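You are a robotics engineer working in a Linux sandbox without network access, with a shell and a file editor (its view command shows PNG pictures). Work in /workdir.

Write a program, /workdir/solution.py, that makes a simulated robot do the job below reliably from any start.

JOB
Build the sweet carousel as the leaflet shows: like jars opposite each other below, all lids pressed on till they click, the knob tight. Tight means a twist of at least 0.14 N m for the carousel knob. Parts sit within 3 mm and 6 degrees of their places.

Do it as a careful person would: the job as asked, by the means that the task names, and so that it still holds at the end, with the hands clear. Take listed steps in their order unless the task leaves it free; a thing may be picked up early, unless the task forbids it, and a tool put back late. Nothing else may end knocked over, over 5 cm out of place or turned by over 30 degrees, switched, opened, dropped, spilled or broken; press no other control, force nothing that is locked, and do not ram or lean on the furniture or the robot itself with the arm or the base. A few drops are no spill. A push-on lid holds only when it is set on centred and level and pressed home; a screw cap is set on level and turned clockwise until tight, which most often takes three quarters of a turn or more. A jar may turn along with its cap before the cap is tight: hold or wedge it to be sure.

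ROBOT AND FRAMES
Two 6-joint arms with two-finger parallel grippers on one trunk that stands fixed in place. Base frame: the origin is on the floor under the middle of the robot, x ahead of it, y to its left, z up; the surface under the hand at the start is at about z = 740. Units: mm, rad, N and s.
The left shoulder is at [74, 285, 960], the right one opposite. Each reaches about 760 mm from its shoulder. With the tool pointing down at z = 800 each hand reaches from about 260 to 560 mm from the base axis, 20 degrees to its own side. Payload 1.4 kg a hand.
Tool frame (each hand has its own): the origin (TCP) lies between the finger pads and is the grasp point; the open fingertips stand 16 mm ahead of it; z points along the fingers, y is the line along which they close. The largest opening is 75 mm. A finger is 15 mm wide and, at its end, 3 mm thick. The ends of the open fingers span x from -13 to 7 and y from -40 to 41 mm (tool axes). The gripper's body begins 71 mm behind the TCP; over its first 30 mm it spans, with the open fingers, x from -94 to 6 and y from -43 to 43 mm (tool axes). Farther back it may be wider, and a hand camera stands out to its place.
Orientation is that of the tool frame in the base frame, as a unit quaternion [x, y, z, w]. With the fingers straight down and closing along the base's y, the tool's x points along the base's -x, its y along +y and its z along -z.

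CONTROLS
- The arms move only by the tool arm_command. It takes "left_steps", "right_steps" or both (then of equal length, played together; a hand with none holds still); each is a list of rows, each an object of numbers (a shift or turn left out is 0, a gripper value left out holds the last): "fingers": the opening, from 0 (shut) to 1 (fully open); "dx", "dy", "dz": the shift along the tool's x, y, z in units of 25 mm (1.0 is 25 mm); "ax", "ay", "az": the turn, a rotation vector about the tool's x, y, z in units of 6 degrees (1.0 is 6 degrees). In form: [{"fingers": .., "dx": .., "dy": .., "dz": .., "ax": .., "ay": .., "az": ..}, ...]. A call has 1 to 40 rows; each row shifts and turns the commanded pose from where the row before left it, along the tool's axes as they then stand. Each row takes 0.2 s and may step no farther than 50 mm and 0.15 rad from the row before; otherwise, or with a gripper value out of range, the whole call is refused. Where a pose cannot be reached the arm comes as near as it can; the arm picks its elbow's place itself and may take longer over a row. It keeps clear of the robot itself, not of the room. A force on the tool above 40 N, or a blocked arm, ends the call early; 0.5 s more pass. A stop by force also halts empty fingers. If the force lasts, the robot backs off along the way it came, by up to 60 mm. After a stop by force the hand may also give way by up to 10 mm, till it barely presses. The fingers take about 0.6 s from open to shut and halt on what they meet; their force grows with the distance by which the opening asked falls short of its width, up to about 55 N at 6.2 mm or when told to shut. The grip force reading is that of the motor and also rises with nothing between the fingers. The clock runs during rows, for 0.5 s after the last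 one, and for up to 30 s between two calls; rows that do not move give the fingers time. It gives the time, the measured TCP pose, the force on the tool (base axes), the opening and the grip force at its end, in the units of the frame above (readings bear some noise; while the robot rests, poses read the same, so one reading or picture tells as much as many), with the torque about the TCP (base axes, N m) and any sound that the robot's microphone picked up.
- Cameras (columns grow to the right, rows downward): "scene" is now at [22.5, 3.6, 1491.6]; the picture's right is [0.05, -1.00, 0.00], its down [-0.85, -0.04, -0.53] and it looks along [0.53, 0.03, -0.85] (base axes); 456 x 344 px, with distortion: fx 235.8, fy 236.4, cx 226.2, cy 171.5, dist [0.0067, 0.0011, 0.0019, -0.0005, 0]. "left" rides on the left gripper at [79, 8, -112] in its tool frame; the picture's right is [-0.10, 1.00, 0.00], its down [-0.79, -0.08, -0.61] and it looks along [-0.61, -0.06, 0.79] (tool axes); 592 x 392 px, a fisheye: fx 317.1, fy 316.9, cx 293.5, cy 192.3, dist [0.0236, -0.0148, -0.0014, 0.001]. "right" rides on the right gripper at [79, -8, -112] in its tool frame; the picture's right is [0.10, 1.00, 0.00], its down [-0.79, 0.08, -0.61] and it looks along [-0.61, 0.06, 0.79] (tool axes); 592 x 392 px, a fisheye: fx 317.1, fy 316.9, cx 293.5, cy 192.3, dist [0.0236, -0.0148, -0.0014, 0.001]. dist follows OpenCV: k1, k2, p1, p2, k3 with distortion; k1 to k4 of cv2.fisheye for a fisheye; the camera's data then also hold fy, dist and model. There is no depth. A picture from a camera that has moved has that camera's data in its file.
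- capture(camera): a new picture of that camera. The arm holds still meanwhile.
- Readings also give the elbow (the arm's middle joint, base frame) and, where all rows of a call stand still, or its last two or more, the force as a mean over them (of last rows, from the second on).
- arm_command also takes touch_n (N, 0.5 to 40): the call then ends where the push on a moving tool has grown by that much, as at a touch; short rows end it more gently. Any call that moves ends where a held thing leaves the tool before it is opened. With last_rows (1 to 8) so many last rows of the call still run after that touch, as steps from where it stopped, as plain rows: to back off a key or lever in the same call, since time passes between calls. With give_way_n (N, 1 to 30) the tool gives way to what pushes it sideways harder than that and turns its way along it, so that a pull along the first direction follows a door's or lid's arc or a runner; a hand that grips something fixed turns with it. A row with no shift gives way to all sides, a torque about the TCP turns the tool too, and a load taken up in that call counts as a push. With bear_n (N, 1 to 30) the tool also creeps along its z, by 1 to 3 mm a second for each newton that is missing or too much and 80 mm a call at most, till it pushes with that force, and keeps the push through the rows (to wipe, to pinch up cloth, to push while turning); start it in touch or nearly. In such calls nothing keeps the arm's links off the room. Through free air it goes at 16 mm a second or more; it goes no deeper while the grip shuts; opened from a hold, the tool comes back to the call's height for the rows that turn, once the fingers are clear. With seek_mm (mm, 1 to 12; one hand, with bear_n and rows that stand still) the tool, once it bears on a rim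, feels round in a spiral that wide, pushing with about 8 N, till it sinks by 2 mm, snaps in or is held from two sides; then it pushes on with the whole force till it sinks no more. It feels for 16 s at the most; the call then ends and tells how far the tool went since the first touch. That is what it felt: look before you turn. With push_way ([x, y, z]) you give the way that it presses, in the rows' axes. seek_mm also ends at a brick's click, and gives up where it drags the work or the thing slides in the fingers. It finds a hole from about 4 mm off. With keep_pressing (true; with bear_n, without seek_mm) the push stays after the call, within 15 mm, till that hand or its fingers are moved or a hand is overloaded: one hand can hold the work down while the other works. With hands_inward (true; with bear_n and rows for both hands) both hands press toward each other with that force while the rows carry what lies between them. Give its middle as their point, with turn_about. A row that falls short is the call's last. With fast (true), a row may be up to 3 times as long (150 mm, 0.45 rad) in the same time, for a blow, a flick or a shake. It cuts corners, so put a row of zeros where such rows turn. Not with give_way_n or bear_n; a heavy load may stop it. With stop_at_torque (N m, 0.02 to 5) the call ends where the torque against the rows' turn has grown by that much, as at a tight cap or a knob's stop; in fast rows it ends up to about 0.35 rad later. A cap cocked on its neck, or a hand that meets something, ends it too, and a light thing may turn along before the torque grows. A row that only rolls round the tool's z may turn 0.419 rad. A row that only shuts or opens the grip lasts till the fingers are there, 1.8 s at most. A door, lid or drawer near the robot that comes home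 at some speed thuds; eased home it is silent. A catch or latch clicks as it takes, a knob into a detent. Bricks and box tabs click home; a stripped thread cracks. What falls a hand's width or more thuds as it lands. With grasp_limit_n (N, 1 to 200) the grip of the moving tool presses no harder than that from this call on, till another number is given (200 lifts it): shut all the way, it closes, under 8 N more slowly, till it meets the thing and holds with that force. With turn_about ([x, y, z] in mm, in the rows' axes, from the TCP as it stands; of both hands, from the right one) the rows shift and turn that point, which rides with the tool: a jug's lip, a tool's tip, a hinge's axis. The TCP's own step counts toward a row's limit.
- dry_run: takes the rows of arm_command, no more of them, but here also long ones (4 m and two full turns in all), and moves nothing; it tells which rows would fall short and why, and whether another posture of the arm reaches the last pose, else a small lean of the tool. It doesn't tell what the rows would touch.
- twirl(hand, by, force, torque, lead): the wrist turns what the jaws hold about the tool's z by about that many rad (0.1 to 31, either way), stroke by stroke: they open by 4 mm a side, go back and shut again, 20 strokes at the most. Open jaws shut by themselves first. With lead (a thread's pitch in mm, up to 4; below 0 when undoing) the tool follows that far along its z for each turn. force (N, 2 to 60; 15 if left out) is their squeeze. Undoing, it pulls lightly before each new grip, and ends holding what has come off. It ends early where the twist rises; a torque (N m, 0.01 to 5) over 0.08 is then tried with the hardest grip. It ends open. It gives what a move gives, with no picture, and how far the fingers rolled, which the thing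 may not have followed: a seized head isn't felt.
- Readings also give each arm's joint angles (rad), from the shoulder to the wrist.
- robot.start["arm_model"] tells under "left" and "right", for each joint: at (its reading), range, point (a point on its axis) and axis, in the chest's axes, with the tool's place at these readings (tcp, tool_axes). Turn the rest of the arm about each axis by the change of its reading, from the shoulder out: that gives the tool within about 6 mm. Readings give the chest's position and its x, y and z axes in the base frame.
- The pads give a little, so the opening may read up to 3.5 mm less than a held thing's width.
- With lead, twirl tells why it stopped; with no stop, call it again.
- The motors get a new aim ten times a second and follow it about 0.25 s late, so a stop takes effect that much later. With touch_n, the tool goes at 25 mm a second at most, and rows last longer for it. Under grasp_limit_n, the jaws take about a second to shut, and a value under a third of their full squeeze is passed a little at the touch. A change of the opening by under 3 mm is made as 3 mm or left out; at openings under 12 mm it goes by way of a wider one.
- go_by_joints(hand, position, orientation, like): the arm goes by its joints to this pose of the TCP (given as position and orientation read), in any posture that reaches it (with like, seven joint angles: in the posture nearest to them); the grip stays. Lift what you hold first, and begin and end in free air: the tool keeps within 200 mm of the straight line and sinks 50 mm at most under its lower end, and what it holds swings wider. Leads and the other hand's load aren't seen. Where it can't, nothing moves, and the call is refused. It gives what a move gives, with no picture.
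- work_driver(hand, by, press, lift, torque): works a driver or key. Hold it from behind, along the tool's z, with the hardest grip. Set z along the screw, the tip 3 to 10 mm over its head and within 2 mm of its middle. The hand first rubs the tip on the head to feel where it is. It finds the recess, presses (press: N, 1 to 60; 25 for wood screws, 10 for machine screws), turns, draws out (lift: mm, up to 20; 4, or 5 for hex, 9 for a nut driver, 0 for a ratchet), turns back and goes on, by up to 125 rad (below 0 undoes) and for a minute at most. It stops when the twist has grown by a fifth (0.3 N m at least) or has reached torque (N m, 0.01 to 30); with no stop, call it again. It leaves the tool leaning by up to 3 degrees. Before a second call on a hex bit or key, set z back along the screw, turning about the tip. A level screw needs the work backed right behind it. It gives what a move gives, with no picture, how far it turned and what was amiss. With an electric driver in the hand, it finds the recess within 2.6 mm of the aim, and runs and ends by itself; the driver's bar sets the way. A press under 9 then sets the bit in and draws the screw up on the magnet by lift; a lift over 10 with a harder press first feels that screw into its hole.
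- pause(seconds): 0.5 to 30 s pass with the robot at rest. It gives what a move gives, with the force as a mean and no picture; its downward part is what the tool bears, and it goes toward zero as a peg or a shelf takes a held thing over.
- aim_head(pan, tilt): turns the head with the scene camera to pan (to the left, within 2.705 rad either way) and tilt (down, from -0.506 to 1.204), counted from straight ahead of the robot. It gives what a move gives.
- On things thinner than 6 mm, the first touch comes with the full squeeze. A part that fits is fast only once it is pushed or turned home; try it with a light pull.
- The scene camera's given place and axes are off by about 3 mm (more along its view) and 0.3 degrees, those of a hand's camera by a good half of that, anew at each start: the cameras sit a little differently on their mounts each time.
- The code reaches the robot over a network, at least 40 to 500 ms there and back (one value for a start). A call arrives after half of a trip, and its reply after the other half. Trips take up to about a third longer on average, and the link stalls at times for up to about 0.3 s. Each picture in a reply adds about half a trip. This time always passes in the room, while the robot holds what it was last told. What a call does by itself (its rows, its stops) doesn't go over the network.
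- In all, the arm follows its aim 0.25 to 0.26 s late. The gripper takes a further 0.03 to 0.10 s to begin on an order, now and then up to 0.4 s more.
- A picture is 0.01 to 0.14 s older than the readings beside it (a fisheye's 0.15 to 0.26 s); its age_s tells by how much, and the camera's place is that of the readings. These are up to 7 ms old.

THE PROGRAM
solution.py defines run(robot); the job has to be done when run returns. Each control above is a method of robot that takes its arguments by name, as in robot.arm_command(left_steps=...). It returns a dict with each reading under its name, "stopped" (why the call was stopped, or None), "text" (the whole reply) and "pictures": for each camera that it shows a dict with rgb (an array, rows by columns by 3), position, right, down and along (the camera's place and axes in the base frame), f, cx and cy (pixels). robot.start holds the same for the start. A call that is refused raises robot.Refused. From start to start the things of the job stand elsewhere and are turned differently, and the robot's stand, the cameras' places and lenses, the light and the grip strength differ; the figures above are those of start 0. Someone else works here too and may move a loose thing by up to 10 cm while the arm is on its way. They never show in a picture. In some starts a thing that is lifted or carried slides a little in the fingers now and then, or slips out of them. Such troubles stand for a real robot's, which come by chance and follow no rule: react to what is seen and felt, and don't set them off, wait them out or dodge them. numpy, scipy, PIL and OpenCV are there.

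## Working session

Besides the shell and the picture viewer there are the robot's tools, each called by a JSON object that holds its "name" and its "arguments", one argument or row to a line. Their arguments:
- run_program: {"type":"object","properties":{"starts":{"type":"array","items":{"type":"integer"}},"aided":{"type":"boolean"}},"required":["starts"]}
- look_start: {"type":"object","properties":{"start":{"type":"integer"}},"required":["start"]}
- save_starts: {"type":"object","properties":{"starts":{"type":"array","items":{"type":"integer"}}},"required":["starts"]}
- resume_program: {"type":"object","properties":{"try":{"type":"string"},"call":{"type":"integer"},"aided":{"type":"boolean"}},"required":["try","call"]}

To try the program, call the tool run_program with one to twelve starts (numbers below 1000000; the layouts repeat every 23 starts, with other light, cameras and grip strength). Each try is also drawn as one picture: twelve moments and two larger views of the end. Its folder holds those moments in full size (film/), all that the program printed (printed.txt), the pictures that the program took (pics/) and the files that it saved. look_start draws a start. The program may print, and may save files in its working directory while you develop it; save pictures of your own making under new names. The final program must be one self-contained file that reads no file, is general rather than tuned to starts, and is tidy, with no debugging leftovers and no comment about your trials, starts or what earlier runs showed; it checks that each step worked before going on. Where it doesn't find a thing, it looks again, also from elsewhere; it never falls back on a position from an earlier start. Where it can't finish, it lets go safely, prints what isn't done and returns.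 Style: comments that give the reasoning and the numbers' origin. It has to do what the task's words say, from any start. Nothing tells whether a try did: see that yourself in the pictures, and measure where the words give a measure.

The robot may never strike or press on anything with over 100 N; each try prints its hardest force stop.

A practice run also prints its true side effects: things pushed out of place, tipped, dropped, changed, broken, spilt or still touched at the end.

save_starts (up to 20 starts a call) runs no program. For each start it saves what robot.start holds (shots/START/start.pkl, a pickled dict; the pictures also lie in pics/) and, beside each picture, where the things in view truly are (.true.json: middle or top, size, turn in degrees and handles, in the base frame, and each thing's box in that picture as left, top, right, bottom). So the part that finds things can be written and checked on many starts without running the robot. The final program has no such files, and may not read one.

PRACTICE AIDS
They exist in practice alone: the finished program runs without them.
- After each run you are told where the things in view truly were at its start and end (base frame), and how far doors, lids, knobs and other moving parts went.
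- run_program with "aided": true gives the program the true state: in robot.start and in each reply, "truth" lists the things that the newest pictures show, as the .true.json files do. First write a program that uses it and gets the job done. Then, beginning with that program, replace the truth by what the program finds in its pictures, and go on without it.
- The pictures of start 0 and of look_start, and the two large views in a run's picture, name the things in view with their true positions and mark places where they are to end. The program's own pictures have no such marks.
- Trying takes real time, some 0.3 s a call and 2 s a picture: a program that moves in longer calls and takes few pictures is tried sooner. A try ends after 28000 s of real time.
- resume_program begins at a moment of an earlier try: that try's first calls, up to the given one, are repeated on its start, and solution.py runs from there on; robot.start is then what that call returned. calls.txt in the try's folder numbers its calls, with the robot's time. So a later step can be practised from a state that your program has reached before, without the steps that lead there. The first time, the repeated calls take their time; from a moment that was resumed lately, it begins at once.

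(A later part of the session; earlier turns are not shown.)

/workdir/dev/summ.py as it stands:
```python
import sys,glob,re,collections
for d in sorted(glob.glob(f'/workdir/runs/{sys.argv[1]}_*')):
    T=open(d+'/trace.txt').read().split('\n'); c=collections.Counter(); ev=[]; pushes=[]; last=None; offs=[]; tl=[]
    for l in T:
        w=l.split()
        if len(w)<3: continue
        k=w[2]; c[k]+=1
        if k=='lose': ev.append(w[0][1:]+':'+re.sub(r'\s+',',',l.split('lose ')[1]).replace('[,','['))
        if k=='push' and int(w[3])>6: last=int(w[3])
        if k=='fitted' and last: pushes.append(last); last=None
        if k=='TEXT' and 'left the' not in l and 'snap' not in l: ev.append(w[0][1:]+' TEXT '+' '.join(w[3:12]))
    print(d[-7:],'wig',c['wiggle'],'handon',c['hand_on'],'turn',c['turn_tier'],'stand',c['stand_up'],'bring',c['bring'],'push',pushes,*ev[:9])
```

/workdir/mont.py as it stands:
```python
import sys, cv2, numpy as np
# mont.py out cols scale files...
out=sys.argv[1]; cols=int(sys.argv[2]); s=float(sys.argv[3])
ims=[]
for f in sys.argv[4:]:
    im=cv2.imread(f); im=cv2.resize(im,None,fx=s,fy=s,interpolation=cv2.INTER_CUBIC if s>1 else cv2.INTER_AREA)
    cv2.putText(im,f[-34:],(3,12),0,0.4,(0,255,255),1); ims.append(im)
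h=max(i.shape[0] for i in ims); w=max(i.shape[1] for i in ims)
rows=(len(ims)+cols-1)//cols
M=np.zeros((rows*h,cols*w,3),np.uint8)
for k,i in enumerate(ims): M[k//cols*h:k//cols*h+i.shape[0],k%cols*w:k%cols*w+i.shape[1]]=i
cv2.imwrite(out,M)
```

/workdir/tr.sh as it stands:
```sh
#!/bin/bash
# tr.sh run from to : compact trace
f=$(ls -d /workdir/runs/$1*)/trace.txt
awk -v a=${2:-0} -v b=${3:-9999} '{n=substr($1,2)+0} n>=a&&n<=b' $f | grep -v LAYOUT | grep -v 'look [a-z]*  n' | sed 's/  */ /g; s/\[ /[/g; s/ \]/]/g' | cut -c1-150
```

{"name": "run_program", "arguments": {
  "starts": [99,105,107,108,109,110,111,112,113,114,115,116],
  "aided": true
}}

```text
start 99: the program ran to its end; ended at 899 s after 391 calls; force stops 0; side effects: none; picture: runs/054_start99/film.png
truly, at the start (base frame, mm): carousel foot middle [502.0, 162.0, 850.0], turned -85.0 degrees; nylon washer middle [292.0, 140.0, 744.0], turned 88.0 degrees; large carousel tier middle [418.0, 495.0, 755.0], turned -73.0 degrees; lemon drop jar middle [443.0, 22.0, 774.0], turned -167.0 degrees; grape drop jar middle [458.0, -82.0, 774.0], turned -166.0 degrees; lemon drop jar middle [567.0, -154.0, 774.0], turned -99.0 degrees; grape drop jar middle [533.0, -253.0, 774.0], turned 93.0 degrees; small carousel tier middle [312.0, 290.0, 770.0], turned -87.0 degrees; mint drop jar middle [555.0, 300.0, 768.0], turned -49.0 degrees; mint drop jar middle [264.0, -71.0, 768.0], turned -167.0 degrees; mint drop jar middle [390.0, -197.0, 768.0], turned 68.0 degrees; spindle sleeve middle [373.0, 105.0, 777.0], turned -180.0 degrees; large jar lid middle [538.0, 9.0, 747.0], turned 89.0 degrees; large jar lid middle [531.0, -341.0, 747.0], turned -101.0 degrees; large jar lid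 middle [342.0, -66.0, 747.0], turned 21.0 degrees; large jar lid middle [249.0, -173.0, 747.0], turned -145.0 degrees
truly, at the end (base frame, mm): carousel foot middle [502.0, 162.0, 850.0], turned -85.0 degrees; large carousel tier middle [503.0, 162.0, 798.0], turned -147.0 degrees; lemon drop jar middle [440.0, 176.0, 820.0], turned -147.0 degrees; grape drop jar middle [516.0, 226.0, 820.0], turned -141.0 degrees; lemon drop jar middle [564.0, 148.0, 820.0], turned 69.0 degrees; grape drop jar middle [490.0, 99.0, 820.0], turned 179.0 degrees; small carousel tier middle [312.0, 290.0, 770.0], turned -87.0 degrees; mint drop jar middle [555.0, 300.0, 768.0], turned -49.0 degrees; mint drop jar middle [264.0, -71.0, 768.0], turned -167.0 degrees; mint drop jar middle [390.0, -197.0, 768.0], turned 68.0 degrees; spindle sleeve middle [516.0, 187.0, 804.0], turned -97.0 degrees; large jar lid middle [490.0, 99.0, 854.0], turned 166.0 degrees; large jar lid middle [564.0, 148.0, 853.0], turned 88.0 degrees; large jar lid middle [440.0, 176.0, 854.0], turned -156.0 degrees; large jar lid middle [516.0, 226.0, 853.0], turned 60.0 degrees; small jar lid middle [308.0, 10.0, 747.0], turned -79.0 degrees
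361 807s Trying again, as the sleeve doesn't sit in its place.
363 813s Trying again, as no arm can bring the sleeve to its place.
365 817s Trying again, as no arm can bring the sleeve to its place.
367 821s Trying again, as no arm can bring the sleeve to its place.
386 885s Trying again, as no arm can bring the sleeve to its place.
388 889s Trying again, as no arm can bring the sleeve to its place.
390 893s GIVING UP no arm can bring the sleeve to its place
391 899s end

start 105: the program ran to its end; ended at 1653 s after 613 calls; force stops 0; side effects: none; picture: runs/054_start105/film.png
truly, at the start (base frame, mm): carousel foot middle [495.0, 209.0, 850.0], turned -90.0 degrees; nylon washer middle [387.0, 142.0, 744.0], turned -174.0 degrees; large carousel tier middle [466.0, 567.0, 755.0], turned -102.0 degrees; lemon drop jar middle [541.0, 85.0, 774.0], turned -95.0 degrees; grape drop jar middle [313.0, -109.0, 774.0], turned -2.0 degrees; lemon drop jar middle [611.0, -296.0, 774.0], turned 56.0 degrees; grape drop jar middle [443.0, -217.0, 774.0], turned -58.0 degrees; small carousel tier middle [325.0, 368.0, 770.0], turned -90.0 degrees; mint drop jar middle [466.0, 55.0, 768.0], turned -92.0 degrees; mint drop jar middle [396.0, 66.0, 768.0], turned 173.0 degrees; mint drop jar middle [527.0, -201.0, 768.0], turned -23.0 degrees; spindle sleeve middle [346.0, 207.0, 777.0], turned -12.0 degrees; large jar lid middle [573.0, -98.0, 747.0], turned -97.0 degrees; large jar lid middle [481.0, -34.0, 747.0], turned 44.0 degrees; large jar lid middle [397.0, -80.0, 747.0], turned -154.0 degrees; large jar lid middle [496.0, -121.0, 747.0], turned -16.0 degrees
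truly, at the end (base frame, mm): large carousel tier middle [496.0, 209.0, 798.0], turned -63.0 degrees; lemon drop jar middle [435.0, 229.0, 820.0], turned 175.0 degrees; grape drop jar middle [514.0, 269.0, 820.0], turned 177.0 degrees; grape drop jar middle [477.0, 148.0, 820.0], turned 35.0 degrees; small carousel tier middle [495.0, 208.0, 918.0], turned 173.0 degrees; mint drop jar middle [477.0, 159.0, 919.0], turned -178.0 degrees; mint drop jar middle [464.0, 250.0, 919.0], turned 94.0 degrees; mint drop jar middle [548.0, 215.0, 919.0], turned 179.0 degrees; large jar lid middle [476.0, 148.0, 853.0], turned 11.0 degrees; large jar lid middle [434.0, 229.0, 853.0], turned -23.0 degrees; large jar lid middle [514.0, 269.0, 853.0], turned 109.0 degrees; small jar lid middle [464.0, 250.0, 946.0], turned 135.0 degrees; small jar lid middle [477.0, 159.0, 946.0], turned -114.0 degrees; small jar lid middle [548.0, 215.0, 947.0], turned 53.0 degrees; carousel knob middle [495.0, 209.0, 965.0], turned -23.0 degrees
150 416s Trying again, as the right arm was stopped: stopped in row 8 (right hand): the held thing left the tool; the commanded pose is now the measured one.
613 1652s end

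start 107: the program ran to its end; ended at 1538 s after 630 calls; force stops 0; side effects: none; picture: runs/054_start107/film.png
truly, at the start (base frame, mm): carousel foot middle [601.0, 144.0, 850.0], turned -94.0 degrees; nylon washer middle [365.0, -63.0, 744.0], turned 138.0 degrees; large carousel tier middle [487.0, 540.0, 755.0], turned -72.0 degrees; lemon drop jar middle [590.0, 273.0, 774.0], turned 5.0 degrees; grape drop jar middle [557.0, -46.0, 774.0], turned 11.0 degrees; lemon drop jar middle [650.0, -94.0, 774.0], turned -15.0 degrees; grape drop jar middle [618.0, -172.0, 774.0], turned -90.0 degrees; small carousel tier middle [416.0, 307.0, 770.0], turned -92.0 degrees; mint drop jar middle [411.0, 39.0, 768.0], turned 131.0 degrees; mint drop jar middle [407.0, -138.0, 768.0], turned 161.0 degrees; mint drop jar middle [578.0, -312.0, 768.0], turned -99.0 degrees; spindle sleeve middle [547.0, 361.0, 777.0], turned 9.0 degrees; large jar lid middle [471.0, 139.0, 747.0], turned 0.0 degrees; large jar lid middle [330.0, 147.0, 747.0], turned -165.0 degrees; large jar lid middle [473.0, -65.0, 747.0], turned 13.0 degrees; large jar lid middle [638.0, 17.0, 747.0], turned -137.0 degrees
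truly, at the end (base frame, mm): carousel foot middle [601.0, 144.0, 850.0], turned -94.0 degrees; large carousel tier middle [601.0, 144.0, 798.0], turned -56.0 degrees; lemon drop jar middle [539.0, 156.0, 820.0], turned 131.0 degrees; grape drop jar middle [588.0, 81.0, 820.0], turned 150.0 degrees; grape drop jar middle [614.0, 206.0, 820.0], turned 148.0 degrees; small carousel tier middle [601.0, 144.0, 918.0], turned -162.0 degrees; mint drop jar middle [555.0, 166.0, 919.0], turned 146.0 degrees; mint drop jar middle [646.0, 171.0, 919.0], turned 108.0 degrees; mint drop jar middle [604.0, 91.0, 919.0], turned -12.0 degrees; large jar lid middle [588.0, 81.0, 853.0], turned 135.0 degrees; large jar lid middle [539.0, 156.0, 853.0], turned -10.0 degrees; large jar lid middle [614.0, 206.0, 853.0], turned 120.0 degrees; small jar lid middle [604.0, 91.0, 946.0], turned -41.0 degrees; small jar lid middle [646.0, 171.0, 947.0], turned -88.0 degrees; small jar lid middle [555.0, 166.0, 946.0], turned 73.0 degrees; carousel knob middle [601.0, 144.0, 965.0], turned 64.0 degrees
630 1538s end

start 108: the program ran to its end; ended at 1647 s after 623 calls; force stops 0; side effects: none; picture: runs/054_start108/film.png
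truly, at the start (base frame, mm): carousel foot middle [522.0, 182.0, 850.0], turned -90.0 degrees; nylon washer middle [376.0, 509.0, 744.0], turned 20.0 degrees; large carousel tier middle [522.0, 530.0, 755.0], turned -95.0 degrees; lemon drop jar middle [522.0, 366.0, 774.0], turned 18.0 degrees; grape drop jar middle [613.0, -80.0, 774.0], turned 168.0 degrees; lemon drop jar middle [326.0, -154.0, 774.0], turned -90.0 degrees; grape drop jar middle [596.0, -180.0, 774.0], turned -77.0 degrees; small carousel tier middle [353.0, 369.0, 770.0], turned -91.0 degrees; mint drop jar middle [316.0, 101.0, 768.0], turned -122.0 degrees; mint drop jar middle [696.0, 175.0, 768.0], turned 17.0 degrees; mint drop jar middle [517.0, -271.0, 768.0], turned 41.0 degrees; spindle sleeve middle [313.0, 191.0, 777.0], turned 46.0 degrees; large jar lid middle [530.0, 17.0, 747.0], turned 178.0 degrees; large jar lid middle [414.0, -278.0, 747.0], turned -7.0 degrees; large jar lid middle [418.0, -12.0, 747.0], turned 155.0 degrees; large jar lid middle [450.0, -123.0, 747.0], turned -49.0 degrees
truly, at the end (base frame, mm): large carousel tier middle [523.0, 181.0, 798.0], turned -143.0 degrees; lemon drop jar middle [461.0, 191.0, 820.0], turned 20.0 degrees; grape drop jar middle [533.0, 244.0, 820.0], turned -175.0 degrees; grape drop jar middle [513.0, 119.0, 820.0], turned 4.0 degrees; small carousel tier middle [523.0, 182.0, 918.0], turned -63.0 degrees; mint drop jar middle [508.0, 131.0, 919.0], turned -56.0 degrees; mint drop jar middle [489.0, 222.0, 919.0], turned -94.0 degrees; mint drop jar middle [575.0, 192.0, 919.0], turned -143.0 degrees; large jar lid middle [533.0, 244.0, 853.0], turned -88.0 degrees; large jar lid middle [461.0, 191.0, 853.0], turned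 -41.0 degrees; large jar lid middle [513.0, 119.0, 854.0], turned 74.0 degrees; small jar lid middle [489.0, 222.0, 946.0], turned -31.0 degrees; small jar lid middle [575.0, 192.0, 946.0], turned 157.0 degrees; small jar lid middle [508.0, 132.0, 947.0], turned 100.0 degrees; carousel knob middle [523.0, 182.0, 965.0], turned -106.0 degrees
623 1647s end

start 109: the program ran to its end; ended at 1442 s after 615 calls; force stops 0; side effects: none; picture: runs/054_start109/film.png
truly, at the start (base frame, mm): carousel foot middle [536.0, 136.0, 850.0], turned -100.0 degrees; nylon washer middle [375.0, 76.0, 744.0], turned -91.0 degrees; large carousel tier middle [419.0, 526.0, 755.0], turned 0.0 degrees; lemon drop jar middle [369.0, -14.0, 774.0], turned 65.0 degrees; grape drop jar middle [607.0, -42.0, 774.0], turned 11.0 degrees; lemon drop jar middle [578.0, -133.0, 774.0], turned 146.0 degrees; grape drop jar middle [606.0, -215.0, 774.0], turned -93.0 degrees; small carousel tier middle [383.0, 328.0, 770.0], turned -90.0 degrees; mint drop jar middle [515.0, -13.0, 768.0], turned -97.0 degrees; mint drop jar middle [463.0, -144.0, 768.0], turned -119.0 degrees; mint drop jar middle [584.0, -338.0, 768.0], turned 106.0 degrees; spindle sleeve middle [604.0, 323.0, 777.0], turned -162.0 degrees; large jar lid middle [536.0, 341.0, 747.0], turned 99.0 degrees; large jar lid middle [444.0, 2.0, 747.0], turned 86.0 degrees; large jar lid middle [429.0, -252.0, 747.0], turned 40.0 degrees; large jar lid middle [412.0, 134.0, 747.0], turned 1.0 degrees
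truly, at the end (base frame, mm): large carousel tier middle [537.0, 136.0, 798.0], turned -66.0 degrees; lemon drop jar middle [479.0, 159.0, 820.0], turned 121.0 degrees; grape drop jar middle [560.0, 194.0, 820.0], turned 4.0 degrees; grape drop jar middle [514.0, 77.0, 820.0], turned -28.0 degrees; small carousel tier middle [537.0, 136.0, 918.0], turned -147.0 degrees; mint drop jar middle [573.0, 176.0, 919.0], turned 149.0 degrees; mint drop jar middle [486.0, 148.0, 919.0], turned -28.0 degrees; mint drop jar middle [554.0, 87.0, 919.0], turned -78.0 degrees; large jar lid middle [478.0, 159.0, 853.0], turned 157.0 degrees; large jar lid middle [513.0, 77.0, 853.0], turned -173.0 degrees; small jar lid middle [486.0, 148.0, 946.0], turned 68.0 degrees; small jar lid middle [554.0, 87.0, 946.0], turned -62.0 degrees; small jar lid middle [573.0, 176.0, 947.0], turned 38.0 degrees; carousel knob middle [536.0, 136.0, 965.0], turned -67.0 degrees
615 1442s end

start 110: the program ran to its end; ended at 1398 s after 602 calls; force stops 0; side effects: none; picture: runs/054_start110/film.png
truly, at the start (base frame, mm): carousel foot middle [565.0, -8.0, 850.0], turned -84.0 degrees; nylon washer middle [423.0, -4.0, 744.0], turned 145.0 degrees; large carousel tier middle [562.0, 342.0, 755.0], turned -83.0 degrees; lemon drop jar middle [539.0, -145.0, 774.0], turned -125.0 degrees; grape drop jar middle [548.0, -324.0, 774.0], turned 70.0 degrees; lemon drop jar middle [652.0, -337.0, 774.0], turned -70.0 degrees; grape drop jar middle [600.0, -502.0, 774.0], turned -51.0 degrees; small carousel tier middle [425.0, 168.0, 770.0], turned -90.0 degrees; mint drop jar middle [521.0, -230.0, 768.0], turned 8.0 degrees; mint drop jar middle [368.0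, -150.0, 768.0], turned 82.0 degrees; mint drop jar middle [478.0, -466.0, 768.0], turned -132.0 degrees; spindle sleeve middle [610.0, 120.0, 777.0], turned -99.0 degrees; large jar lid middle [391.0, -80.0, 747.0], turned -1.0 degrees; large jar lid middle [667.0, -240.0, 747.0], turned -20.0 degrees; large jar lid middle [346.0, -227.0, 747.0], turned 169.0 degrees; large jar lid middle [419.0, -362.0, 747.0], turned -94.0 degrees
truly, at the end (base frame, mm): carousel foot middle [565.0, -8.0, 850.0], turned -84.0 degrees; large carousel tier middle [565.0, -8.0, 798.0], turned 168.0 degrees; lemon drop jar middle [619.0, 26.0, 821.0], turned 104.0 degrees; grape drop jar middle [531.0, 45.0, 820.0], turned 66.0 degrees; lemon drop jar middle [513.0, -44.0, 820.0], turned -79.0 degrees; grape drop jar middle [601.0, -61.0, 820.0], turned 104.0 degrees; small carousel tier middle [565.0, -8.0, 918.0], turned -98.0 degrees; mint drop jar middle [524.0, -41.0, 919.0], turned 104.0 degrees; mint drop jar middle [559.0, 44.0, 920.0], turned 159.0 degrees; mint drop jar middle [613.0, -28.0, 919.0], turned 106.0 degrees; spindle sleeve middle [565.0, -8.0, 850.0], turned -124.0 degrees; large jar lid middle [513.0, -44.0, 853.0], turned 34.0 degrees; large jar lid middle [618.0, 26.0, 854.0], turned 86.0 degrees; large jar lid middle [531.0, 45.0, 854.0], turned 129.0 degrees; small jar lid middle [559.0, 44.0, 947.0], turned -103.0 degrees; small jar lid middle [524.0, -41.0, 946.0], turned 122.0 degrees
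602 1398s end

start 111: the program ran to its end; ended at 1502 s after 623 calls; force stops 0; side effects: none; picture: runs/054_start111/film.png
truly, at the start (base frame, mm): carousel foot middle [521.0, 181.0, 850.0], turned -83.0 degrees; nylon washer middle [593.0, 386.0, 744.0], turned -177.0 degrees; large carousel tier middle [479.0, 572.0, 755.0], turned -91.0 degrees; lemon drop jar middle [609.0, 51.0, 774.0], turned -85.0 degrees; grape drop jar middle [603.0, -67.0, 774.0], turned -98.0 degrees; lemon drop jar middle [620.0, -159.0, 774.0], turned 23.0 degrees; grape drop jar middle [605.0, -292.0, 774.0], turned -22.0 degrees; small carousel tier middle [375.0, 368.0, 770.0], turned -90.0 degrees; mint drop jar middle [462.0, 46.0, 768.0], turned -134.0 degrees; mint drop jar middle [316.0, -123.0, 768.0], turned 19.0 degrees; mint drop jar middle [516.0, -99.0, 768.0], turned 30.0 degrees; spindle sleeve middle [636.0, 190.0, 777.0], turned 113.0 degrees; large jar lid middle [308.0, -232.0, 747.0], turned 36.0 degrees; large jar lid middle [381.0, 26.0, 747.0], turned 138.0 degrees; large jar lid middle [417.0, -269.0, 747.0], turned 165.0 degrees; large jar lid middle [423.0, -192.0, 747.0], turned -165.0 degrees
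truly, at the end (base frame, mm): large carousel tier middle [521.0, 181.0, 798.0], turned 129.0 degrees; lemon drop jar middle [527.0, 243.0, 820.0], turned -117.0 degrees; grape drop jar middle [458.0, 188.0, 820.0], turned -77.0 degrees; lemon drop jar middle [514.0, 118.0, 820.0], turned 112.0 degrees; small carousel tier middle [521.0, 181.0, 918.0], turned 88.0 degrees; mint drop jar middle [533.0, 130.0, 919.0], turned -59.0 degrees; mint drop jar middle [471.0, 198.0, 919.0], turned -57.0 degrees; mint drop jar middle [561.0, 216.0, 920.0], turned -118.0 degrees; large jar lid middle [458.0, 188.0, 853.0], turned 5.0 degrees; large jar lid middle [527.0, 243.0, 854.0], turned 99.0 degrees; large jar lid middle [514.0, 118.0, 853.0], turned -21.0 degrees; small jar lid middle [533.0, 130.0, 946.0], turned -146.0 degrees; small jar lid middle [561.0, 216.0, 947.0], turned 146.0 degrees; small jar lid middle [471.0, 198.0, 946.0], turned 88.0 degrees; carousel knob middle [521.0, 181.0, 965.0], turned -77.0 degrees
623 1502s end

start 112: the program ran to its end; ended at 1366 s after 606 calls; force stops 0; side effects: none; picture: runs/054_start112/film.png
truly, at the start (base frame, mm): carousel foot middle [524.0, 93.0, 850.0], turned -92.0 degrees; nylon washer middle [399.0, 57.0, 744.0], turned 48.0 degrees; large carousel tier middle [555.0, 431.0, 755.0], turned -95.0 degrees; lemon drop jar middle [622.0, -36.0, 774.0], turned -107.0 degrees; grape drop jar middle [641.0, -137.0, 774.0], turned -92.0 degrees; lemon drop jar middle [612.0, -218.0, 774.0], turned -77.0 degrees; grape drop jar middle [470.0, -42.0, 774.0], turned 42.0 degrees; small carousel tier middle [425.0, 268.0, 770.0], turned -90.0 degrees; mint drop jar middle [382.0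, 125.0, 768.0], turned -153.0 degrees; mint drop jar middle [562.0, -311.0, 768.0], turned 102.0 degrees; mint drop jar middle [445.0, -326.0, 768.0], turned -168.0 degrees; spindle sleeve middle [603.0, 207.0, 777.0], turned -148.0 degrees; large jar lid middle [450.0, -204.0, 747.0], turned -139.0 degrees; large jar lid middle [365.0, -106.0, 747.0], turned -65.0 degrees; large jar lid middle [535.0, -176.0, 747.0], turned -13.0 degrees; large jar lid middle [516.0, -387.0, 747.0], turned -103.0 degrees
truly, at the end (base frame, mm): large carousel tier middle [524.0, 92.0, 798.0], turned -81.0 degrees; lemon drop jar middle [472.0, 130.0, 820.0], turned 116.0 degrees; grape drop jar middle [488.0, 40.0, 820.0], turned -60.0 degrees; grape drop jar middle [562.0, 143.0, 820.0], turned -137.0 degrees; small carousel tier middle [524.0, 92.0, 918.0], turned -32.0 degrees; mint drop jar middle [475.0, 109.0, 919.0], turned -72.0 degrees; mint drop jar middle [563.0, 128.0, 919.0], turned 21.0 degrees; mint drop jar middle [537.0, 41.0, 919.0], turned 10.0 degrees; large jar lid middle [472.0, 130.0, 853.0], turned 100.0 degrees; large jar lid middle [487.0, 40.0, 853.0], turned 27.0 degrees; small jar lid middle [537.0, 41.0, 947.0], turned -11.0 degrees; small jar lid middle [563.0, 128.0, 946.0], turned 63.0 degrees; small jar lid middle [475.0, 109.0, 946.0], turned 166.0 degrees; carousel knob middle [524.0, 93.0, 965.0], turned 98.0 degrees
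606 1366s end

start 113: the program ran to its end; ended at 1331 s after 574 calls; force stops 0; side effects: none; picture: runs/054_start113/film.png
truly, at the start (base frame, mm): carousel foot middle [507.0, 82.0, 850.0], turned -94.0 degrees; nylon washer middle [474.0, 229.0, 744.0], turned -171.0 degrees; large carousel tier middle [488.0, 362.0, 755.0], turned -90.0 degrees; lemon drop jar middle [554.0, -92.0, 774.0], turned -99.0 degrees; grape drop jar middle [285.0, -389.0, 774.0], turned -163.0 degrees; lemon drop jar middle [453.0, -172.0, 774.0], turned -81.0 degrees; grape drop jar middle [526.0, -377.0, 774.0], turned 149.0 degrees; small carousel tier middle [317.0, 176.0, 770.0], turned -95.0 degrees; mint drop jar middle [473.0, -37.0, 768.0], turned -93.0 degrees; mint drop jar middle [550.0, -199.0, 768.0], turned 141.0 degrees; mint drop jar middle [240.0, -87.0, 768.0], turned -144.0 degrees; spindle sleeve middle [266.0, 343.0, 777.0], turned 85.0 degrees; large jar lid middle [438.0, -314.0, 747.0], turned -75.0 degrees; large jar lid middle [242.0, 10.0, 747.0], turned 71.0 degrees; large jar lid middle [363.0, -203.0, 747.0], turned 21.0 degrees; large jar lid middle [334.0, -291.0, 747.0], turned 6.0 degrees
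truly, at the end (base frame, mm): carousel foot middle [507.0, 82.0, 850.0], turned -94.0 degrees; large carousel tier middle [508.0, 82.0, 798.0], turned -89.0 degrees; lemon drop jar middle [553.0, 39.0, 820.0], turned 48.0 degrees; grape drop jar middle [553.0, 127.0, 820.0], turned 161.0 degrees; lemon drop jar middle [463.0, 127.0, 820.0], turned 7.0 degrees; grape drop jar middle [463.0, 36.0, 820.0], turned -131.0 degrees; small carousel tier middle [508.0, 83.0, 918.0], turned 32.0 degrees; mint drop jar middle [494.0, 133.0, 919.0], turned -175.0 degrees; mint drop jar middle [560.0, 71.0, 919.0], turned -12.0 degrees; mint drop jar middle [473.0, 44.0, 919.0], turned 15.0 degrees; spindle sleeve middle [507.0, 82.0, 850.0], turned -38.0 degrees; large jar lid middle [553.0, 127.0, 854.0], turned -171.0 degrees; large jar lid middle [463.0, 127.0, 853.0], turned -5.0 degrees; large jar lid middle [463.0, 36.0, 853.0], turned 26.0 degrees; small jar lid middle [473.0, 44.0, 946.0], turned -115.0 degrees; small jar lid middle [560.0, 71.0, 947.0], turned -124.0 degrees
574 1331s end

start 114: the program ran to its end; ended at 1584 s after 591 calls; force stops 0; side effects: none; picture: runs/054_start114/film.png
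truly, at the start (base frame, mm): carousel foot middle [463.0, 184.0, 850.0], turned -89.0 degrees; nylon washer middle [336.0, 187.0, 744.0], turned 2.0 degrees; large carousel tier middle [393.0, 620.0, 755.0], turned 89.0 degrees; lemon drop jar middle [510.0, 48.0, 774.0], turned -95.0 degrees; grape drop jar middle [542.0, -183.0, 774.0], turned 160.0 degrees; lemon drop jar middle [547.0, -87.0, 774.0], turned 4.0 degrees; grape drop jar middle [423.0, 61.0, 774.0], turned -91.0 degrees; small carousel tier middle [402.0, 379.0, 770.0], turned -104.0 degrees; mint drop jar middle [445.0, -34.0, 768.0], turned 6.0 degrees; mint drop jar middle [598.0, -304.0, 768.0], turned -89.0 degrees; mint drop jar middle [286.0, -25.0, 768.0], turned 94.0 degrees; spindle sleeve middle [350.0, 237.0, 777.0], turned -124.0 degrees; large jar lid middle [256.0, 223.0, 747.0], turned -88.0 degrees; large jar lid middle [366.0, -34.0, 747.0], turned -108.0 degrees; large jar lid middle [425.0, -140.0, 747.0], turned 32.0 degrees; large jar lid middle [306.0, -263.0, 747.0], turned -147.0 degrees
truly, at the end (base frame, mm): large carousel tier middle [463.0, 184.0, 798.0], turned -54.0 degrees; lemon drop jar middle [452.0, 122.0, 820.0], turned -64.0 degrees; grape drop jar middle [400.0, 195.0, 820.0], turned 166.0 degrees; lemon drop jar middle [474.0, 246.0, 820.0], turned 27.0 degrees; small carousel tier middle [463.0, 184.0, 918.0], turned 96.0 degrees; mint drop jar middle [496.0, 226.0, 919.0], turned -70.0 degrees; mint drop jar middle [411.0, 194.0, 919.0], turned -113.0 degrees; mint drop jar middle [483.0, 135.0, 919.0], turned -96.0 degrees; large jar lid middle [400.0, 195.0, 853.0], turned -33.0 degrees; large jar lid middle [452.0, 122.0, 853.0], turned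 3.0 degrees; large jar lid middle [474.0, 246.0, 854.0], turned 147.0 degrees; small jar lid middle [496.0, 225.0, 947.0], turned 164.0 degrees; small jar lid middle [483.0, 135.0, 946.0], turned -86.0 degrees; small jar lid middle [411.0, 194.0, 946.0], turned -74.0 degrees; carousel knob middle [463.0, 184.0, 965.0], turned 120.0 degrees
591 1583s end

start 115: the program ran to its end; ended at 720 s after 323 calls; force stops 0; side effects: none; picture: runs/054_start115/film.png
truly, at the start (base frame, mm): carousel foot middle [530.0, -7.0, 850.0], turned -87.0 degrees; nylon washer middle [340.0, 21.0, 744.0], turned 62.0 degrees; large carousel tier middle [510.0, 402.0, 755.0], turned -21.0 degrees; lemon drop jar middle [576.0, 141.0, 774.0], turned -69.0 degrees; grape drop jar middle [609.0, -131.0, 774.0], turned -95.0 degrees; lemon drop jar middle [499.0, -400.0, 774.0], turned -90.0 degrees; grape drop jar middle [559.0, -501.0, 774.0], turned 8.0 degrees; small carousel tier middle [363.0, 173.0, 770.0], turned -90.0 degrees; mint drop jar middle [589.0, -389.0, 768.0], turned -18.0 degrees; mint drop jar middle [530.0, -186.0, 768.0], turned 95.0 degrees; mint drop jar middle [350.0, -338.0, 768.0], turned 18.0 degrees; spindle sleeve middle [310.0, -91.0, 777.0], turned 125.0 degrees; large jar lid middle [397.0, -143.0, 747.0], turned -179.0 degrees; large jar lid middle [512.0, -280.0, 747.0], turned -71.0 degrees; large jar lid middle [425.0, -243.0, 747.0], turned 22.0 degrees; large jar lid middle [354.0, -422.0, 747.0], turned 66.0 degrees
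truly, at the end (base frame, mm): carousel foot middle [530.0, -7.0, 850.0], turned -87.0 degrees; large carousel tier middle [531.0, -7.0, 798.0], turned -23.0 degrees; lemon drop jar middle [473.0, -32.0, 820.0], turned -35.0 degrees; grape drop jar middle [507.0, 53.0, 820.0], turned 76.0 degrees; lemon drop jar middle [590.0, 17.0, 820.0], turned 110.0 degrees; grape drop jar middle [557.0, -65.0, 820.0], turned 93.0 degrees; small carousel tier middle [363.0, 173.0, 770.0], turned -90.0 degrees; mint drop jar middle [589.0, -389.0, 768.0], turned -18.0 degrees; mint drop jar middle [530.0, -186.0, 768.0], turned 95.0 degrees; mint drop jar middle [350.0, -338.0, 768.0], turned 18.0 degrees; spindle sleeve middle [531.0, -7.0, 850.0], turned 95.0 degrees; large jar lid middle [557.0, -65.0, 853.0], turned -80.0 degrees; large jar lid middle [590.0, 17.0, 854.0], turned 127.0 degrees; large jar lid middle [507.0, 53.0, 854.0], turned -111.0 degrees; large jar lid middle [473.0, -32.0, 853.0], turned 89.0 degrees; small jar lid middle [319.0, -162.0, 747.0], turned -179.0 degrees
299 643s Trying again, as the sleeve doesn't sit in its place.
301 648s Trying again, as no arm can bring the sleeve to its place.
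303 653s Trying again, as no arm can bring the sleeve to its place.
305 657s Trying again, as no arm can bring the sleeve to its place.
318 704s Trying again, as no arm can bring the sleeve to its place.
320 709s Trying again, as no arm can bring the sleeve to its place.
322 713s GIVING UP no arm can bring the sleeve to its place
323 720s end

start 116: the program ran to its end; ended at 1467 s after 612 calls; force stops 0; side effects: none; picture: runs/054_start116/film.png
truly, at the start (base frame, mm): carousel foot middle [455.0, 7.0, 850.0], turned -95.0 degrees; nylon washer middle [295.0, -109.0, 744.0], turned -68.0 degrees; large carousel tier middle [393.0, 415.0, 755.0], turned 43.0 degrees; lemon drop jar middle [468.0, -126.0, 774.0], turned -102.0 degrees; grape drop jar middle [508.0, -234.0, 774.0], turned -65.0 degrees; lemon drop jar middle [474.0, -326.0, 774.0], turned -92.0 degrees; grape drop jar middle [503.0, -420.0, 774.0], turned -88.0 degrees; small carousel tier middle [260.0, 171.0, 770.0], turned -89.0 degrees; mint drop jar middle [359.0, -117.0, 768.0], turned 169.0 degrees; mint drop jar middle [332.0, -476.0, 768.0], turned -106.0 degrees; mint drop jar middle [395.0, -242.0, 768.0], turned -63.0 degrees; spindle sleeve middle [437.0, 209.0, 777.0], turned -53.0 degrees; large jar lid middle [293.0, -211.0, 747.0], turned -4.0 degrees; large jar lid middle [277.0, 17.0, 747.0], turned 21.0 degrees; large jar lid middle [386.0, -349.0, 747.0], turned 34.0 degrees; large jar lid middle [225.0, -294.0, 747.0], turned -180.0 degrees
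truly, at the end (base frame, mm): large carousel tier middle [456.0, 7.0, 798.0], turned -2.0 degrees; lemon drop jar middle [502.0, 51.0, 821.0], turned 51.0 degrees; grape drop jar middle [413.0, 54.0, 820.0], turned -133.0 degrees; lemon drop jar middle [410.0, -37.0, 820.0], turned -95.0 degrees; small carousel tier middle [455.0, 7.0, 918.0], turned 57.0 degrees; mint drop jar middle [439.0, -44.0, 919.0], turned -108.0 degrees; mint drop jar middle [421.0, 46.0, 919.0], turned -82.0 degrees; mint drop jar middle [506.0, 20.0, 919.0], turned 159.0 degrees; large jar lid middle [413.0, 54.0, 854.0], turned -162.0 degrees; large jar lid middle [410.0, -38.0, 853.0], turned -106.0 degrees; small jar lid middle [439.0, -45.0, 946.0], turned 169.0 degrees; small jar lid middle [506.0, 19.0, 947.0], turned 73.0 degrees; small jar lid middle [421.0, 46.0, 947.0], turned -117.0 degrees; carousel knob middle [455.0, 7.0, 965.0], turned 0.0 degrees
612 1467s end
```

```bash
cd /workdir; python dev/summ.py 054; ./tr.sh 054_start99 335 365; echo; ./tr.sh 054_start115 275 303; ls runs/054_start99/pics | tail -30
```

```text
tart105 wig 6 handon 0 turn 8 stand 0 bring 20 push [17, 21, 17, 17, 17, 17, 17] 151:lj1[543,75,815] 156:lj1[538,104,767]
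tart107 wig 4 handon 1 turn 9 stand 0 bring 21 push [17, 17, 17, 17, 17, 17, 17]
tart108 wig 5 handon 1 turn 8 stand 0 bring 20 push [21, 21, 21, 21, 17, 17, 17]
tart109 wig 4 handon 0 turn 8 stand 0 bring 19 push [17, 17, 21, 17, 17, 17, 17]
tart110 wig 5 handon 0 turn 6 stand 0 bring 19 push [17, 17, 21, 17, 17, 17, 17]
tart111 wig 3 handon 1 turn 9 stand 0 bring 21 push [21, 21, 20, 21, 17, 17, 17]
tart112 wig 1 handon 1 turn 6 stand 0 bring 21 push [17, 19, 17, 21, 17, 17, 17]
tart113 wig 3 handon 0 turn 5 stand 0 bring 19 push [17, 21, 17, 17, 17, 17, 17] 8:mj2[592,-211,740] 59 TEXT left hand out of reach, approached as far as
tart114 wig 6 handon 0 turn 8 stand 0 bring 19 push [17, 17, 17, 17, 17, 17, 17] 57 TEXT left hand out of reach, approached as far as
tart115 wig 1 handon 0 turn 2 stand 0 bring 11 push [21, 19, 17, 17] 306:st0[366,173,740] 306:bl0[412,-7,740] 306:bl1[322,-163,740] 306:bl2[428,-324,740] 306:mj0[593,-390,740] 306:mj1[354,-340,740] 306:mj2[534,-187,740] 306:kk0[257,-168,740] 309:kk0[258,-173,740]
tart116 wig 8 handon 1 turn 5 stand 0 bring 20 push [17, 17, 21, 17, 17, 17, 17]
start99 wig 4 handon 1 turn 4 stand 0 bring 12 push [17, 21, 17, 17] 17:mj2[596,324,740] 368:st0[316,289,740] 368:bl0[344,-306,740] 368:bl1[319,-197,740] 368:bl2[311,8,740] 368:mj0[558,299,740] 368:mj1[394,-199,740] 368:mj2[268,-73,740] 368:kk0[249,42,740]
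[335 764s] spin lt0 -1
[335 764s] look left wl2:0.0/0 n 13
[335 764s] fitted lj1 [-0.8 -0.3 0.1] tilt 0.6 share 0.95 err[3.2 -0.9 1.] t0
[335 764s] PRINT Done the white lids
[335 764s] CHECKPOINT 4
[335 764s] bring left ss0[377 104 740] 50 seat[506 161 813]
[337 769s] look left gj1:0.5/0 wl0:0.6/1 wl1:0.6/0 wl2:0.0/0 wl3:0.6/0 n 16
[339 771s] look left wl1:0.0/0 n 14
[340 773s] reach left miss [1.9 0.2 1.5] hd 7 down 50 q3 2.63 err[4.1 -1.3 0.5] t0
[344 781s] look left ss0:1.0/1 n 1
[345 781s] look scene mj2:0.0/0 ss0:1.0/7*35 n 18
[345 781s] inspect [33.6 -9.7 177.5] sd 2.76 tilt 24.5 err[23.9 -7.3 -1.4] t0 err[4.2 -1.1 0.5] t0
[347 786s] look left ff0:0.6/0 ss0:0.0/2 n 6
[348 786s] look scene mj2:0.0/0 ss0:0.6/1 n 18
[348 786s] inspect [4.9 -1.3 152.3] sd 3.52 tilt 1.3 err[4.2 -1.1 0.5] t0
[351 792s] in [1. 0.6 138.3]
[352 793s] in [0.1 0.3 126.]
[353 797s] lower [-6.9 1.8 29.9] hd 0 q3 1.65
[356 800s] look left lt0:0.5/4 ff0:0.0/0 gj0:0.8/9 lj0:0.5/1 mj0:0.9/8 ss0:0.0/3 n 10
[358 803s] look left ff0:0.0/0 wl3:0.5/0 ss0:0.0/5 n 9
[359 803s] look scene mj2:0.0/0 n 12
[361 807s] look left ff0:0.0/0 gj0:0.6/0 wl2:0.6/0 wl3:0.5/0 ss0:0.5/4*5 n 14
[361 807s] PRINT Trying again, as the sleeve doesn't sit in its place.
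[363 813s] look left ss0:0.5/3 n 16
[363 813s] PRINT Trying again, as no arm can bring the sleeve to its place.
[365 817s] look left gj1:0.6/1 ss0:0.5/0 n 16
[365 817s] PRINT Trying again, as no arm can bring the sleeve to its place.

[276 606s] reach right miss [-0.8 -0.8 -0.2] hd 22 down 50 q3 2.78 err[3.1 -0.3 0.5] t0
[280 615s] look right ss0:0.7/0 n 1
[281 615s] look scene ff0:0.6/0 ss0:0.9/0 n 18
[281 615s] inspect [-1.3 1.5 176.6] sd 0.87 tilt 0.5 err[4.4 -0.5 0.1] t0 err[3.7 -0.3 0.5] t0
[283 617s] look right ss0:0.8/0 n 1
[284 617s] look scene ff0:0.6/0 ss0:0.7/0 n 18
[284 617s] inspect [-0.6 -1.4 153.8] sd 0.84 tilt 0.5 err[4.3 -0.3 0.3] t1 err[3.7 -0.2 0.5] t0
[289 625s] in [-0.1 -0.1 139.5]
[290 627s] in [0.8 0. 127.9]
[291 631s] lower [0.4 -0. -0.3] hd -0 q3 1.74
[297 638s] look scene ss0:0.6/0 n 16
[299 643s] PRINT Trying again, as the sleeve doesn't sit in its place.
[301 648s] look right ss0:0.5/0 n 12
[301 648s] PRINT Trying again, as no arm can bring the sleeve to its place.
[303 653s] look right ss0:0.5/0 n 12
[303 653s] PRINT Trying again, as no arm can bring the sleeve to its place.
403_scene.json
403_scene.png
405_left.json
405_left.png
407_left.json
407_left.png
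409_left.json
409_left.png
411_left.json
411_left.png
413_scene.json
413_scene.png
415_left.json
415_left.png
418_right.json
418_right.png
421_left.json
421_left.png
423_left.json
423_left.png
425_scene.json
425_scene.png
427_right.json
427_right.png
430_left.json
430_left.png
432_left.json
432_left.png
434_left.json
434_left.png
```

```bash
cd /workdir && grep -E "^\[(29[0-9]|30[0-3]) " runs/054_start115/trace.txt | cut -c1-220; ls runs/054_start115/pics | grep png | tail -22 | tr '\n' ' '; echo; ls runs/054_start99/pics | grep png | tail -28 | tr '\n' ' '; cat dev/xp.py dev/tap.py
```

```text
[290 627s]   in [  0.8   0.  127.9]
[291 631s]   lower [ 0.4 -0.  -0.3] hd -0 q3 1.74
[294 634s]   look right  n 11
[296 638s]   look right  n 12
[297 638s]   look scene ss0:0.6/0 n 16
[299 643s]   look right  n 11
[299 643s] PRINT Trying again, as the sleeve doesn't sit in its place.
[301 648s]   look right ss0:0.5/0 n 12
[301 648s] PRINT Trying again, as no arm can bring the sleeve to its place.
[303 653s]   look right ss0:0.5/0 n 12
[303 653s] PRINT Trying again, as no arm can bring the sleeve to its place.
310_right.png 313_right.png 315_right.png 320_right.png 321_scene.png 323_right.png 324_scene.png 334_right.png 336_right.png 337_scene.png 339_right.png 341_right.png 343_right.png 345_right.png 347_scene.png 349_left.png 352_right.png 354_right.png 356_right.png 359_right.png 361_right.png 363_right.png 
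359_left.png 363_right.png 369_right.png 372_left.png 378_left.png 381_left.png 383_left.png 388_left.png 389_scene.png 391_left.png 392_scene.png 400_left.png 402_left.png 403_scene.png 405_left.png 407_left.png 409_left.png 411_left.png 413_scene.png 415_left.png 418_right.png 421_left.png 423_left.png 425_scene.png 427_right.png 430_left.png 432_left.png 434_left.png def fmt(x):
    if isinstance(x,Part): return short(x)+str(x.place().round().astype(int))
    if isinstance(x,Arm): return x.hand
    if isinstance(x,Seat): return 'seat'+str(x.place().round().astype(int))
    if isinstance(x,float): return '%.0f'%(x/DEG)
    return str(x)[:20]
def logged(cls,name,after=None):
    f=getattr(cls,name)
    def g(s,*a,**k):
        if not after: TAP.say(name,*map(fmt,a))
        try: return f(s,*a,**k)
        finally:
            if after: TAP.say('  '+name,*after(s,*a))
    setattr(cls,name,g)
for n in ('bring','turn_tier','press','hand_on','start_thread'): logged(Job,n)
logged(World,'lose'); logged(Job,'stand_up'); logged(Job,'lay_down')
logged(Job,'reach',lambda s,arm,part,g:(arm.hand,'miss',(g()-arm.pose())[:3,3]@turn(2,heading_of(arm.pose())),'hd %.0f'%(wrap(heading_of(g())-bearing(part.place()-shoulder(arm.hand)))/DEG),'down %.0f'%(180-tilt(g())/DEG),'q3 %.2f'%arm.q[2],tru(part)))
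_cen=World.centred
def centred(s,p,seat):
    TAP.say('  in',(p.place()-seat.place())@turn(2,heading_of(p.parent.pose()))); _cen(s,p,seat)
World.centred=centred
def tru(p):
    t=true(p.name,p.place()+p.kind.solids[-1][2]/2*UP)
    if not t: return ''
    d=apply(p.pose(),[0,0,p.kind.solids[-1][2]/2])-t[0][0]
    return 'err%s t%s'%(d,t[0][2]) if np.linalg.norm(d)<25 else ''
logged(Job,'inspect',lambda s,arm,seat,_:(arm.held.place()-seat.place(),'sd %.2f'%(s.spread(arm.held,seat.host) if seat.host else 0),'tilt %.1f'%(tilt(arm.held.pose())/DEG),tru(arm.held),tru(seat.host) if seat.host else ''))
logged(Job,'lower',lambda s,arm,seat:(arm.held.place()-seat.place(),'hd %.0f'%(wrap(heading_of(arm.pose())-bearing(seat.place()-shoulder(arm.hand)))/DEG),'q3 %.2f'%arm.q[2]))
_settle=Part.settle
def settle(p,slack=0):
    if sys._getframe(1).f_code.co_name=='confirm': TAP.say('  fitted',short(p),p.local[:3,3]-p.seat.spot,'tilt %.1f'%(tilt(p.local)/DEG),'share %.2f'%p.sighting.share,tru(p))
    _settle(p,slack)
Part.settle=settle
_spin=Part.spin_by
def spin_by(p,a,d):
    if p.parent: TAP.say('  spin',short(p),'%.0f'%(a/DEG))
    _spin(p,a,d)
Part.spin_by=spin_by
_follow=Arm.follow
def follow(a,poses,opening=None,free=True,push=0.0,rest=1):
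    r=_follow(a,poses,opening,free,push,rest); c=sys._getframe(1).f_code.co_name
    if c=='lower': TAP.say('  wiggle',(a.pose()[:3,3]-poses[-1][:3,3])@turn(2,heading_of(a.pose())))
    if c=='turn_tier' or c=='press' and np.max(push)>5: TAP.say('  push %.0f'%np.ravel(push)[-1],a.pose()[:3,3]-poses[-1][:3,3],np.array(r[a.hand+'_force']))
    if c=='screw' and not free: TAP.say('  stroke %.2f'%r[a.hand+'_moment'][2],a.pose()[:3,3]-poses[-1][:3,3],'z %.1f'%TAP.job.world.named('knob')[0].local[2,3])
    return r
Arm.follow=follow
import builtins
def print(*a,**k):
    if 'file' in k: return builtins.print(*a,**k)
    TAP.say('PRINT',*a)
    if not str(a[0]).startswith('Done'): builtins.print('%d %.0fs'%(TAP.n,TAP.t),*a)
def whole(robot,resume=None,first=0,last=9):
    job=TAP.job=restore(resume) if resume else Job(robot); steps=list(enumerate(job.steps()))[first:last]
    try:
        if not resume:
            job.survey(); TAP.say('LAYOUT',[(p.name,p.place()[:2].round().tolist()) for p in job.world.parts]); checkpoint(job,'0')
        for i,st in steps:
            job.persist(job.steps()[:i+1]); print('Done',st[0]); checkpoint(job,str(i+1))
    except (Trouble,robot.Refused) as t: print('GIVING UP',t)
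    job.finish(); print('end')


# ======== development harness
import pickle, io, os, time, traceback, sys
np.set_printoptions(suppress=True,precision=1,linewidth=220)
NAME={"small jar lid":"blue lid","carousel knob":"knob",'carousel foot':'foot','nylon washer':'washer','large carousel tier':'large tier','small carousel tier':'small tier','lemon drop jar':'lemon jar','grape drop jar':'grape jar','mint drop jar':'mint jar','spindle sleeve':'sleeve','large jar lid':'white lid'}
class Tap:
    def __init__(s,r): s.r=r; s.start=r.start; s.Refused=r.Refused; s.LOG=[('start',None,r.start)]; s.n=0; s.truth=r.start.get('truth'); s.t=0; s.f=open('trace.txt','w')
    def say(s,*a): print(f'[{s.n} {s.t:.0f}s]',*a,file=s.f,flush=True)
    def __getattr__(s,name):
        def f(**k):
            r=getattr(s.r,name)(**k); s.n+=1; s.LOG.append((name,k,r)); s.t=r.get('time',s.t)
            if r.get('truth'): s.truth=r['truth']
            for l in r['text'].split('\n'):
                if name!='capture' and l and ('out of reach' in l or not l.startswith(('left','right','chest','head','time','stops so far'))): s.say('  TEXT',l[:400])
            return r
        return f
class Pk(pickle.Pickler):
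    def persistent_id(s,o):
        if isinstance(o,Tap): return 'tap'
        if isinstance(o,type) and globals().get(o.__name__) is o and o.__module__==Tap.__module__: return o.__name__
        if isinstance(o,Kind): return (['kind:'+n for n in KINDS if KINDS[n] is o]+['kinx:'+n for n in UPTURNED if UPTURNED[n] is o])[0]
class Upk(pickle.Unpickler):
    def persistent_load(s,i): return TAP if i=='tap' else KINDS[i[5:]] if i.startswith('kind:') else UPTURNED[i[5:]] if i.startswith('kinx:') else globals()[i]
def checkpoint(b,tag):
    with open(f'ck_{tag}.pkl','wb') as f: Pk(f).dump((TAP.n,b))
    TAP.say('CHECKPOINT',tag)
def restore(path):
    n,b=Upk(open(path,'rb')).load(); TAP.n=n; return b
def short(p): return p.name[0]+p.name.split()[-1][0]+str([q for q in p.belief.owners if getattr(q,'name',0)==p.name].index(p))
_look=World.look
def look(s,camera):
    before={p:p.place() for p in s.parts}
    shot=_look(s,camera); im=cv2.resize(shot.image[...,::-1].astype(np.uint8),None,fx=1.5,fy=1.5,interpolation=cv2.INTER_CUBIC)
    for p,line in s.outlines(shot,[p for p in s.parts if p.sighting and not p.lost]).items():
        uv=shot.trace(p.pose(),line)[0]
        for u in uv[shot.shows(uv,p.parent is not shot.camera.parent)]: cv2.circle(im,tuple(np.round(((u+.5)*1.5-.5)*16).astype(int).tolist()),10,(255,255,0) if p.sighting.share else (0,0,255),-1,cv2.LINE_AA,4)
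    cv2.imwrite(f'o{TAP.n:03d}.jpg',im if camera=='scene' else im[::-1,::-1])
    def jump(p): return 999 if p not in before else np.linalg.norm(p.place()-before[p])
    TAP.say('  look',camera,' '.join('%s:%.1f/%d'%(short(p),p.sighting.share,p.sighting.surprise)+('*%d'%jump(p) if jump(p)>5 else '')+'!'*int(p.lost) for p in s.parts if p.sighting and (p.sighting.share<.6 or p.sighting.surprise>8 or isinstance(p.parent,Arm) or jump(p)>5)),'n',sum(s.seen(p) for p in s.parts))
    return shot
World.look=look
def true(name,near=None):
    c=[t for t in TAP.truth or [] if NAME.get(t['name'],t['name'])==name]
    if near is not None and c: c=[min(c,key=lambda t:np.linalg.norm(np.array(t['centre'])-near))]
    return [(t['centre'],t['foot_top_z'],t['tilt'],t['yaw']) for t in c]
def run(robot):
    global TAP
    TAP=Tap(robot)
    try: main(TAP)
    except Exception: traceback.print_exc(file=sys.stdout); traceback.print_exc(file=TAP.f)
    finally: pickle.dump(TAP.LOG,open('log.pkl','wb')); TAP.f.close()
```

```bash
cd /workdir && python mont.py v/a.png 3 0.7 runs/054_start115/o{294,296,297,299,301,303}.jpg; python mont.py v/b.png 3 0.7 runs/054_start99/o{339,344,345,347,348,356,358,361,363}.jpg
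```

```text
(no output)
```

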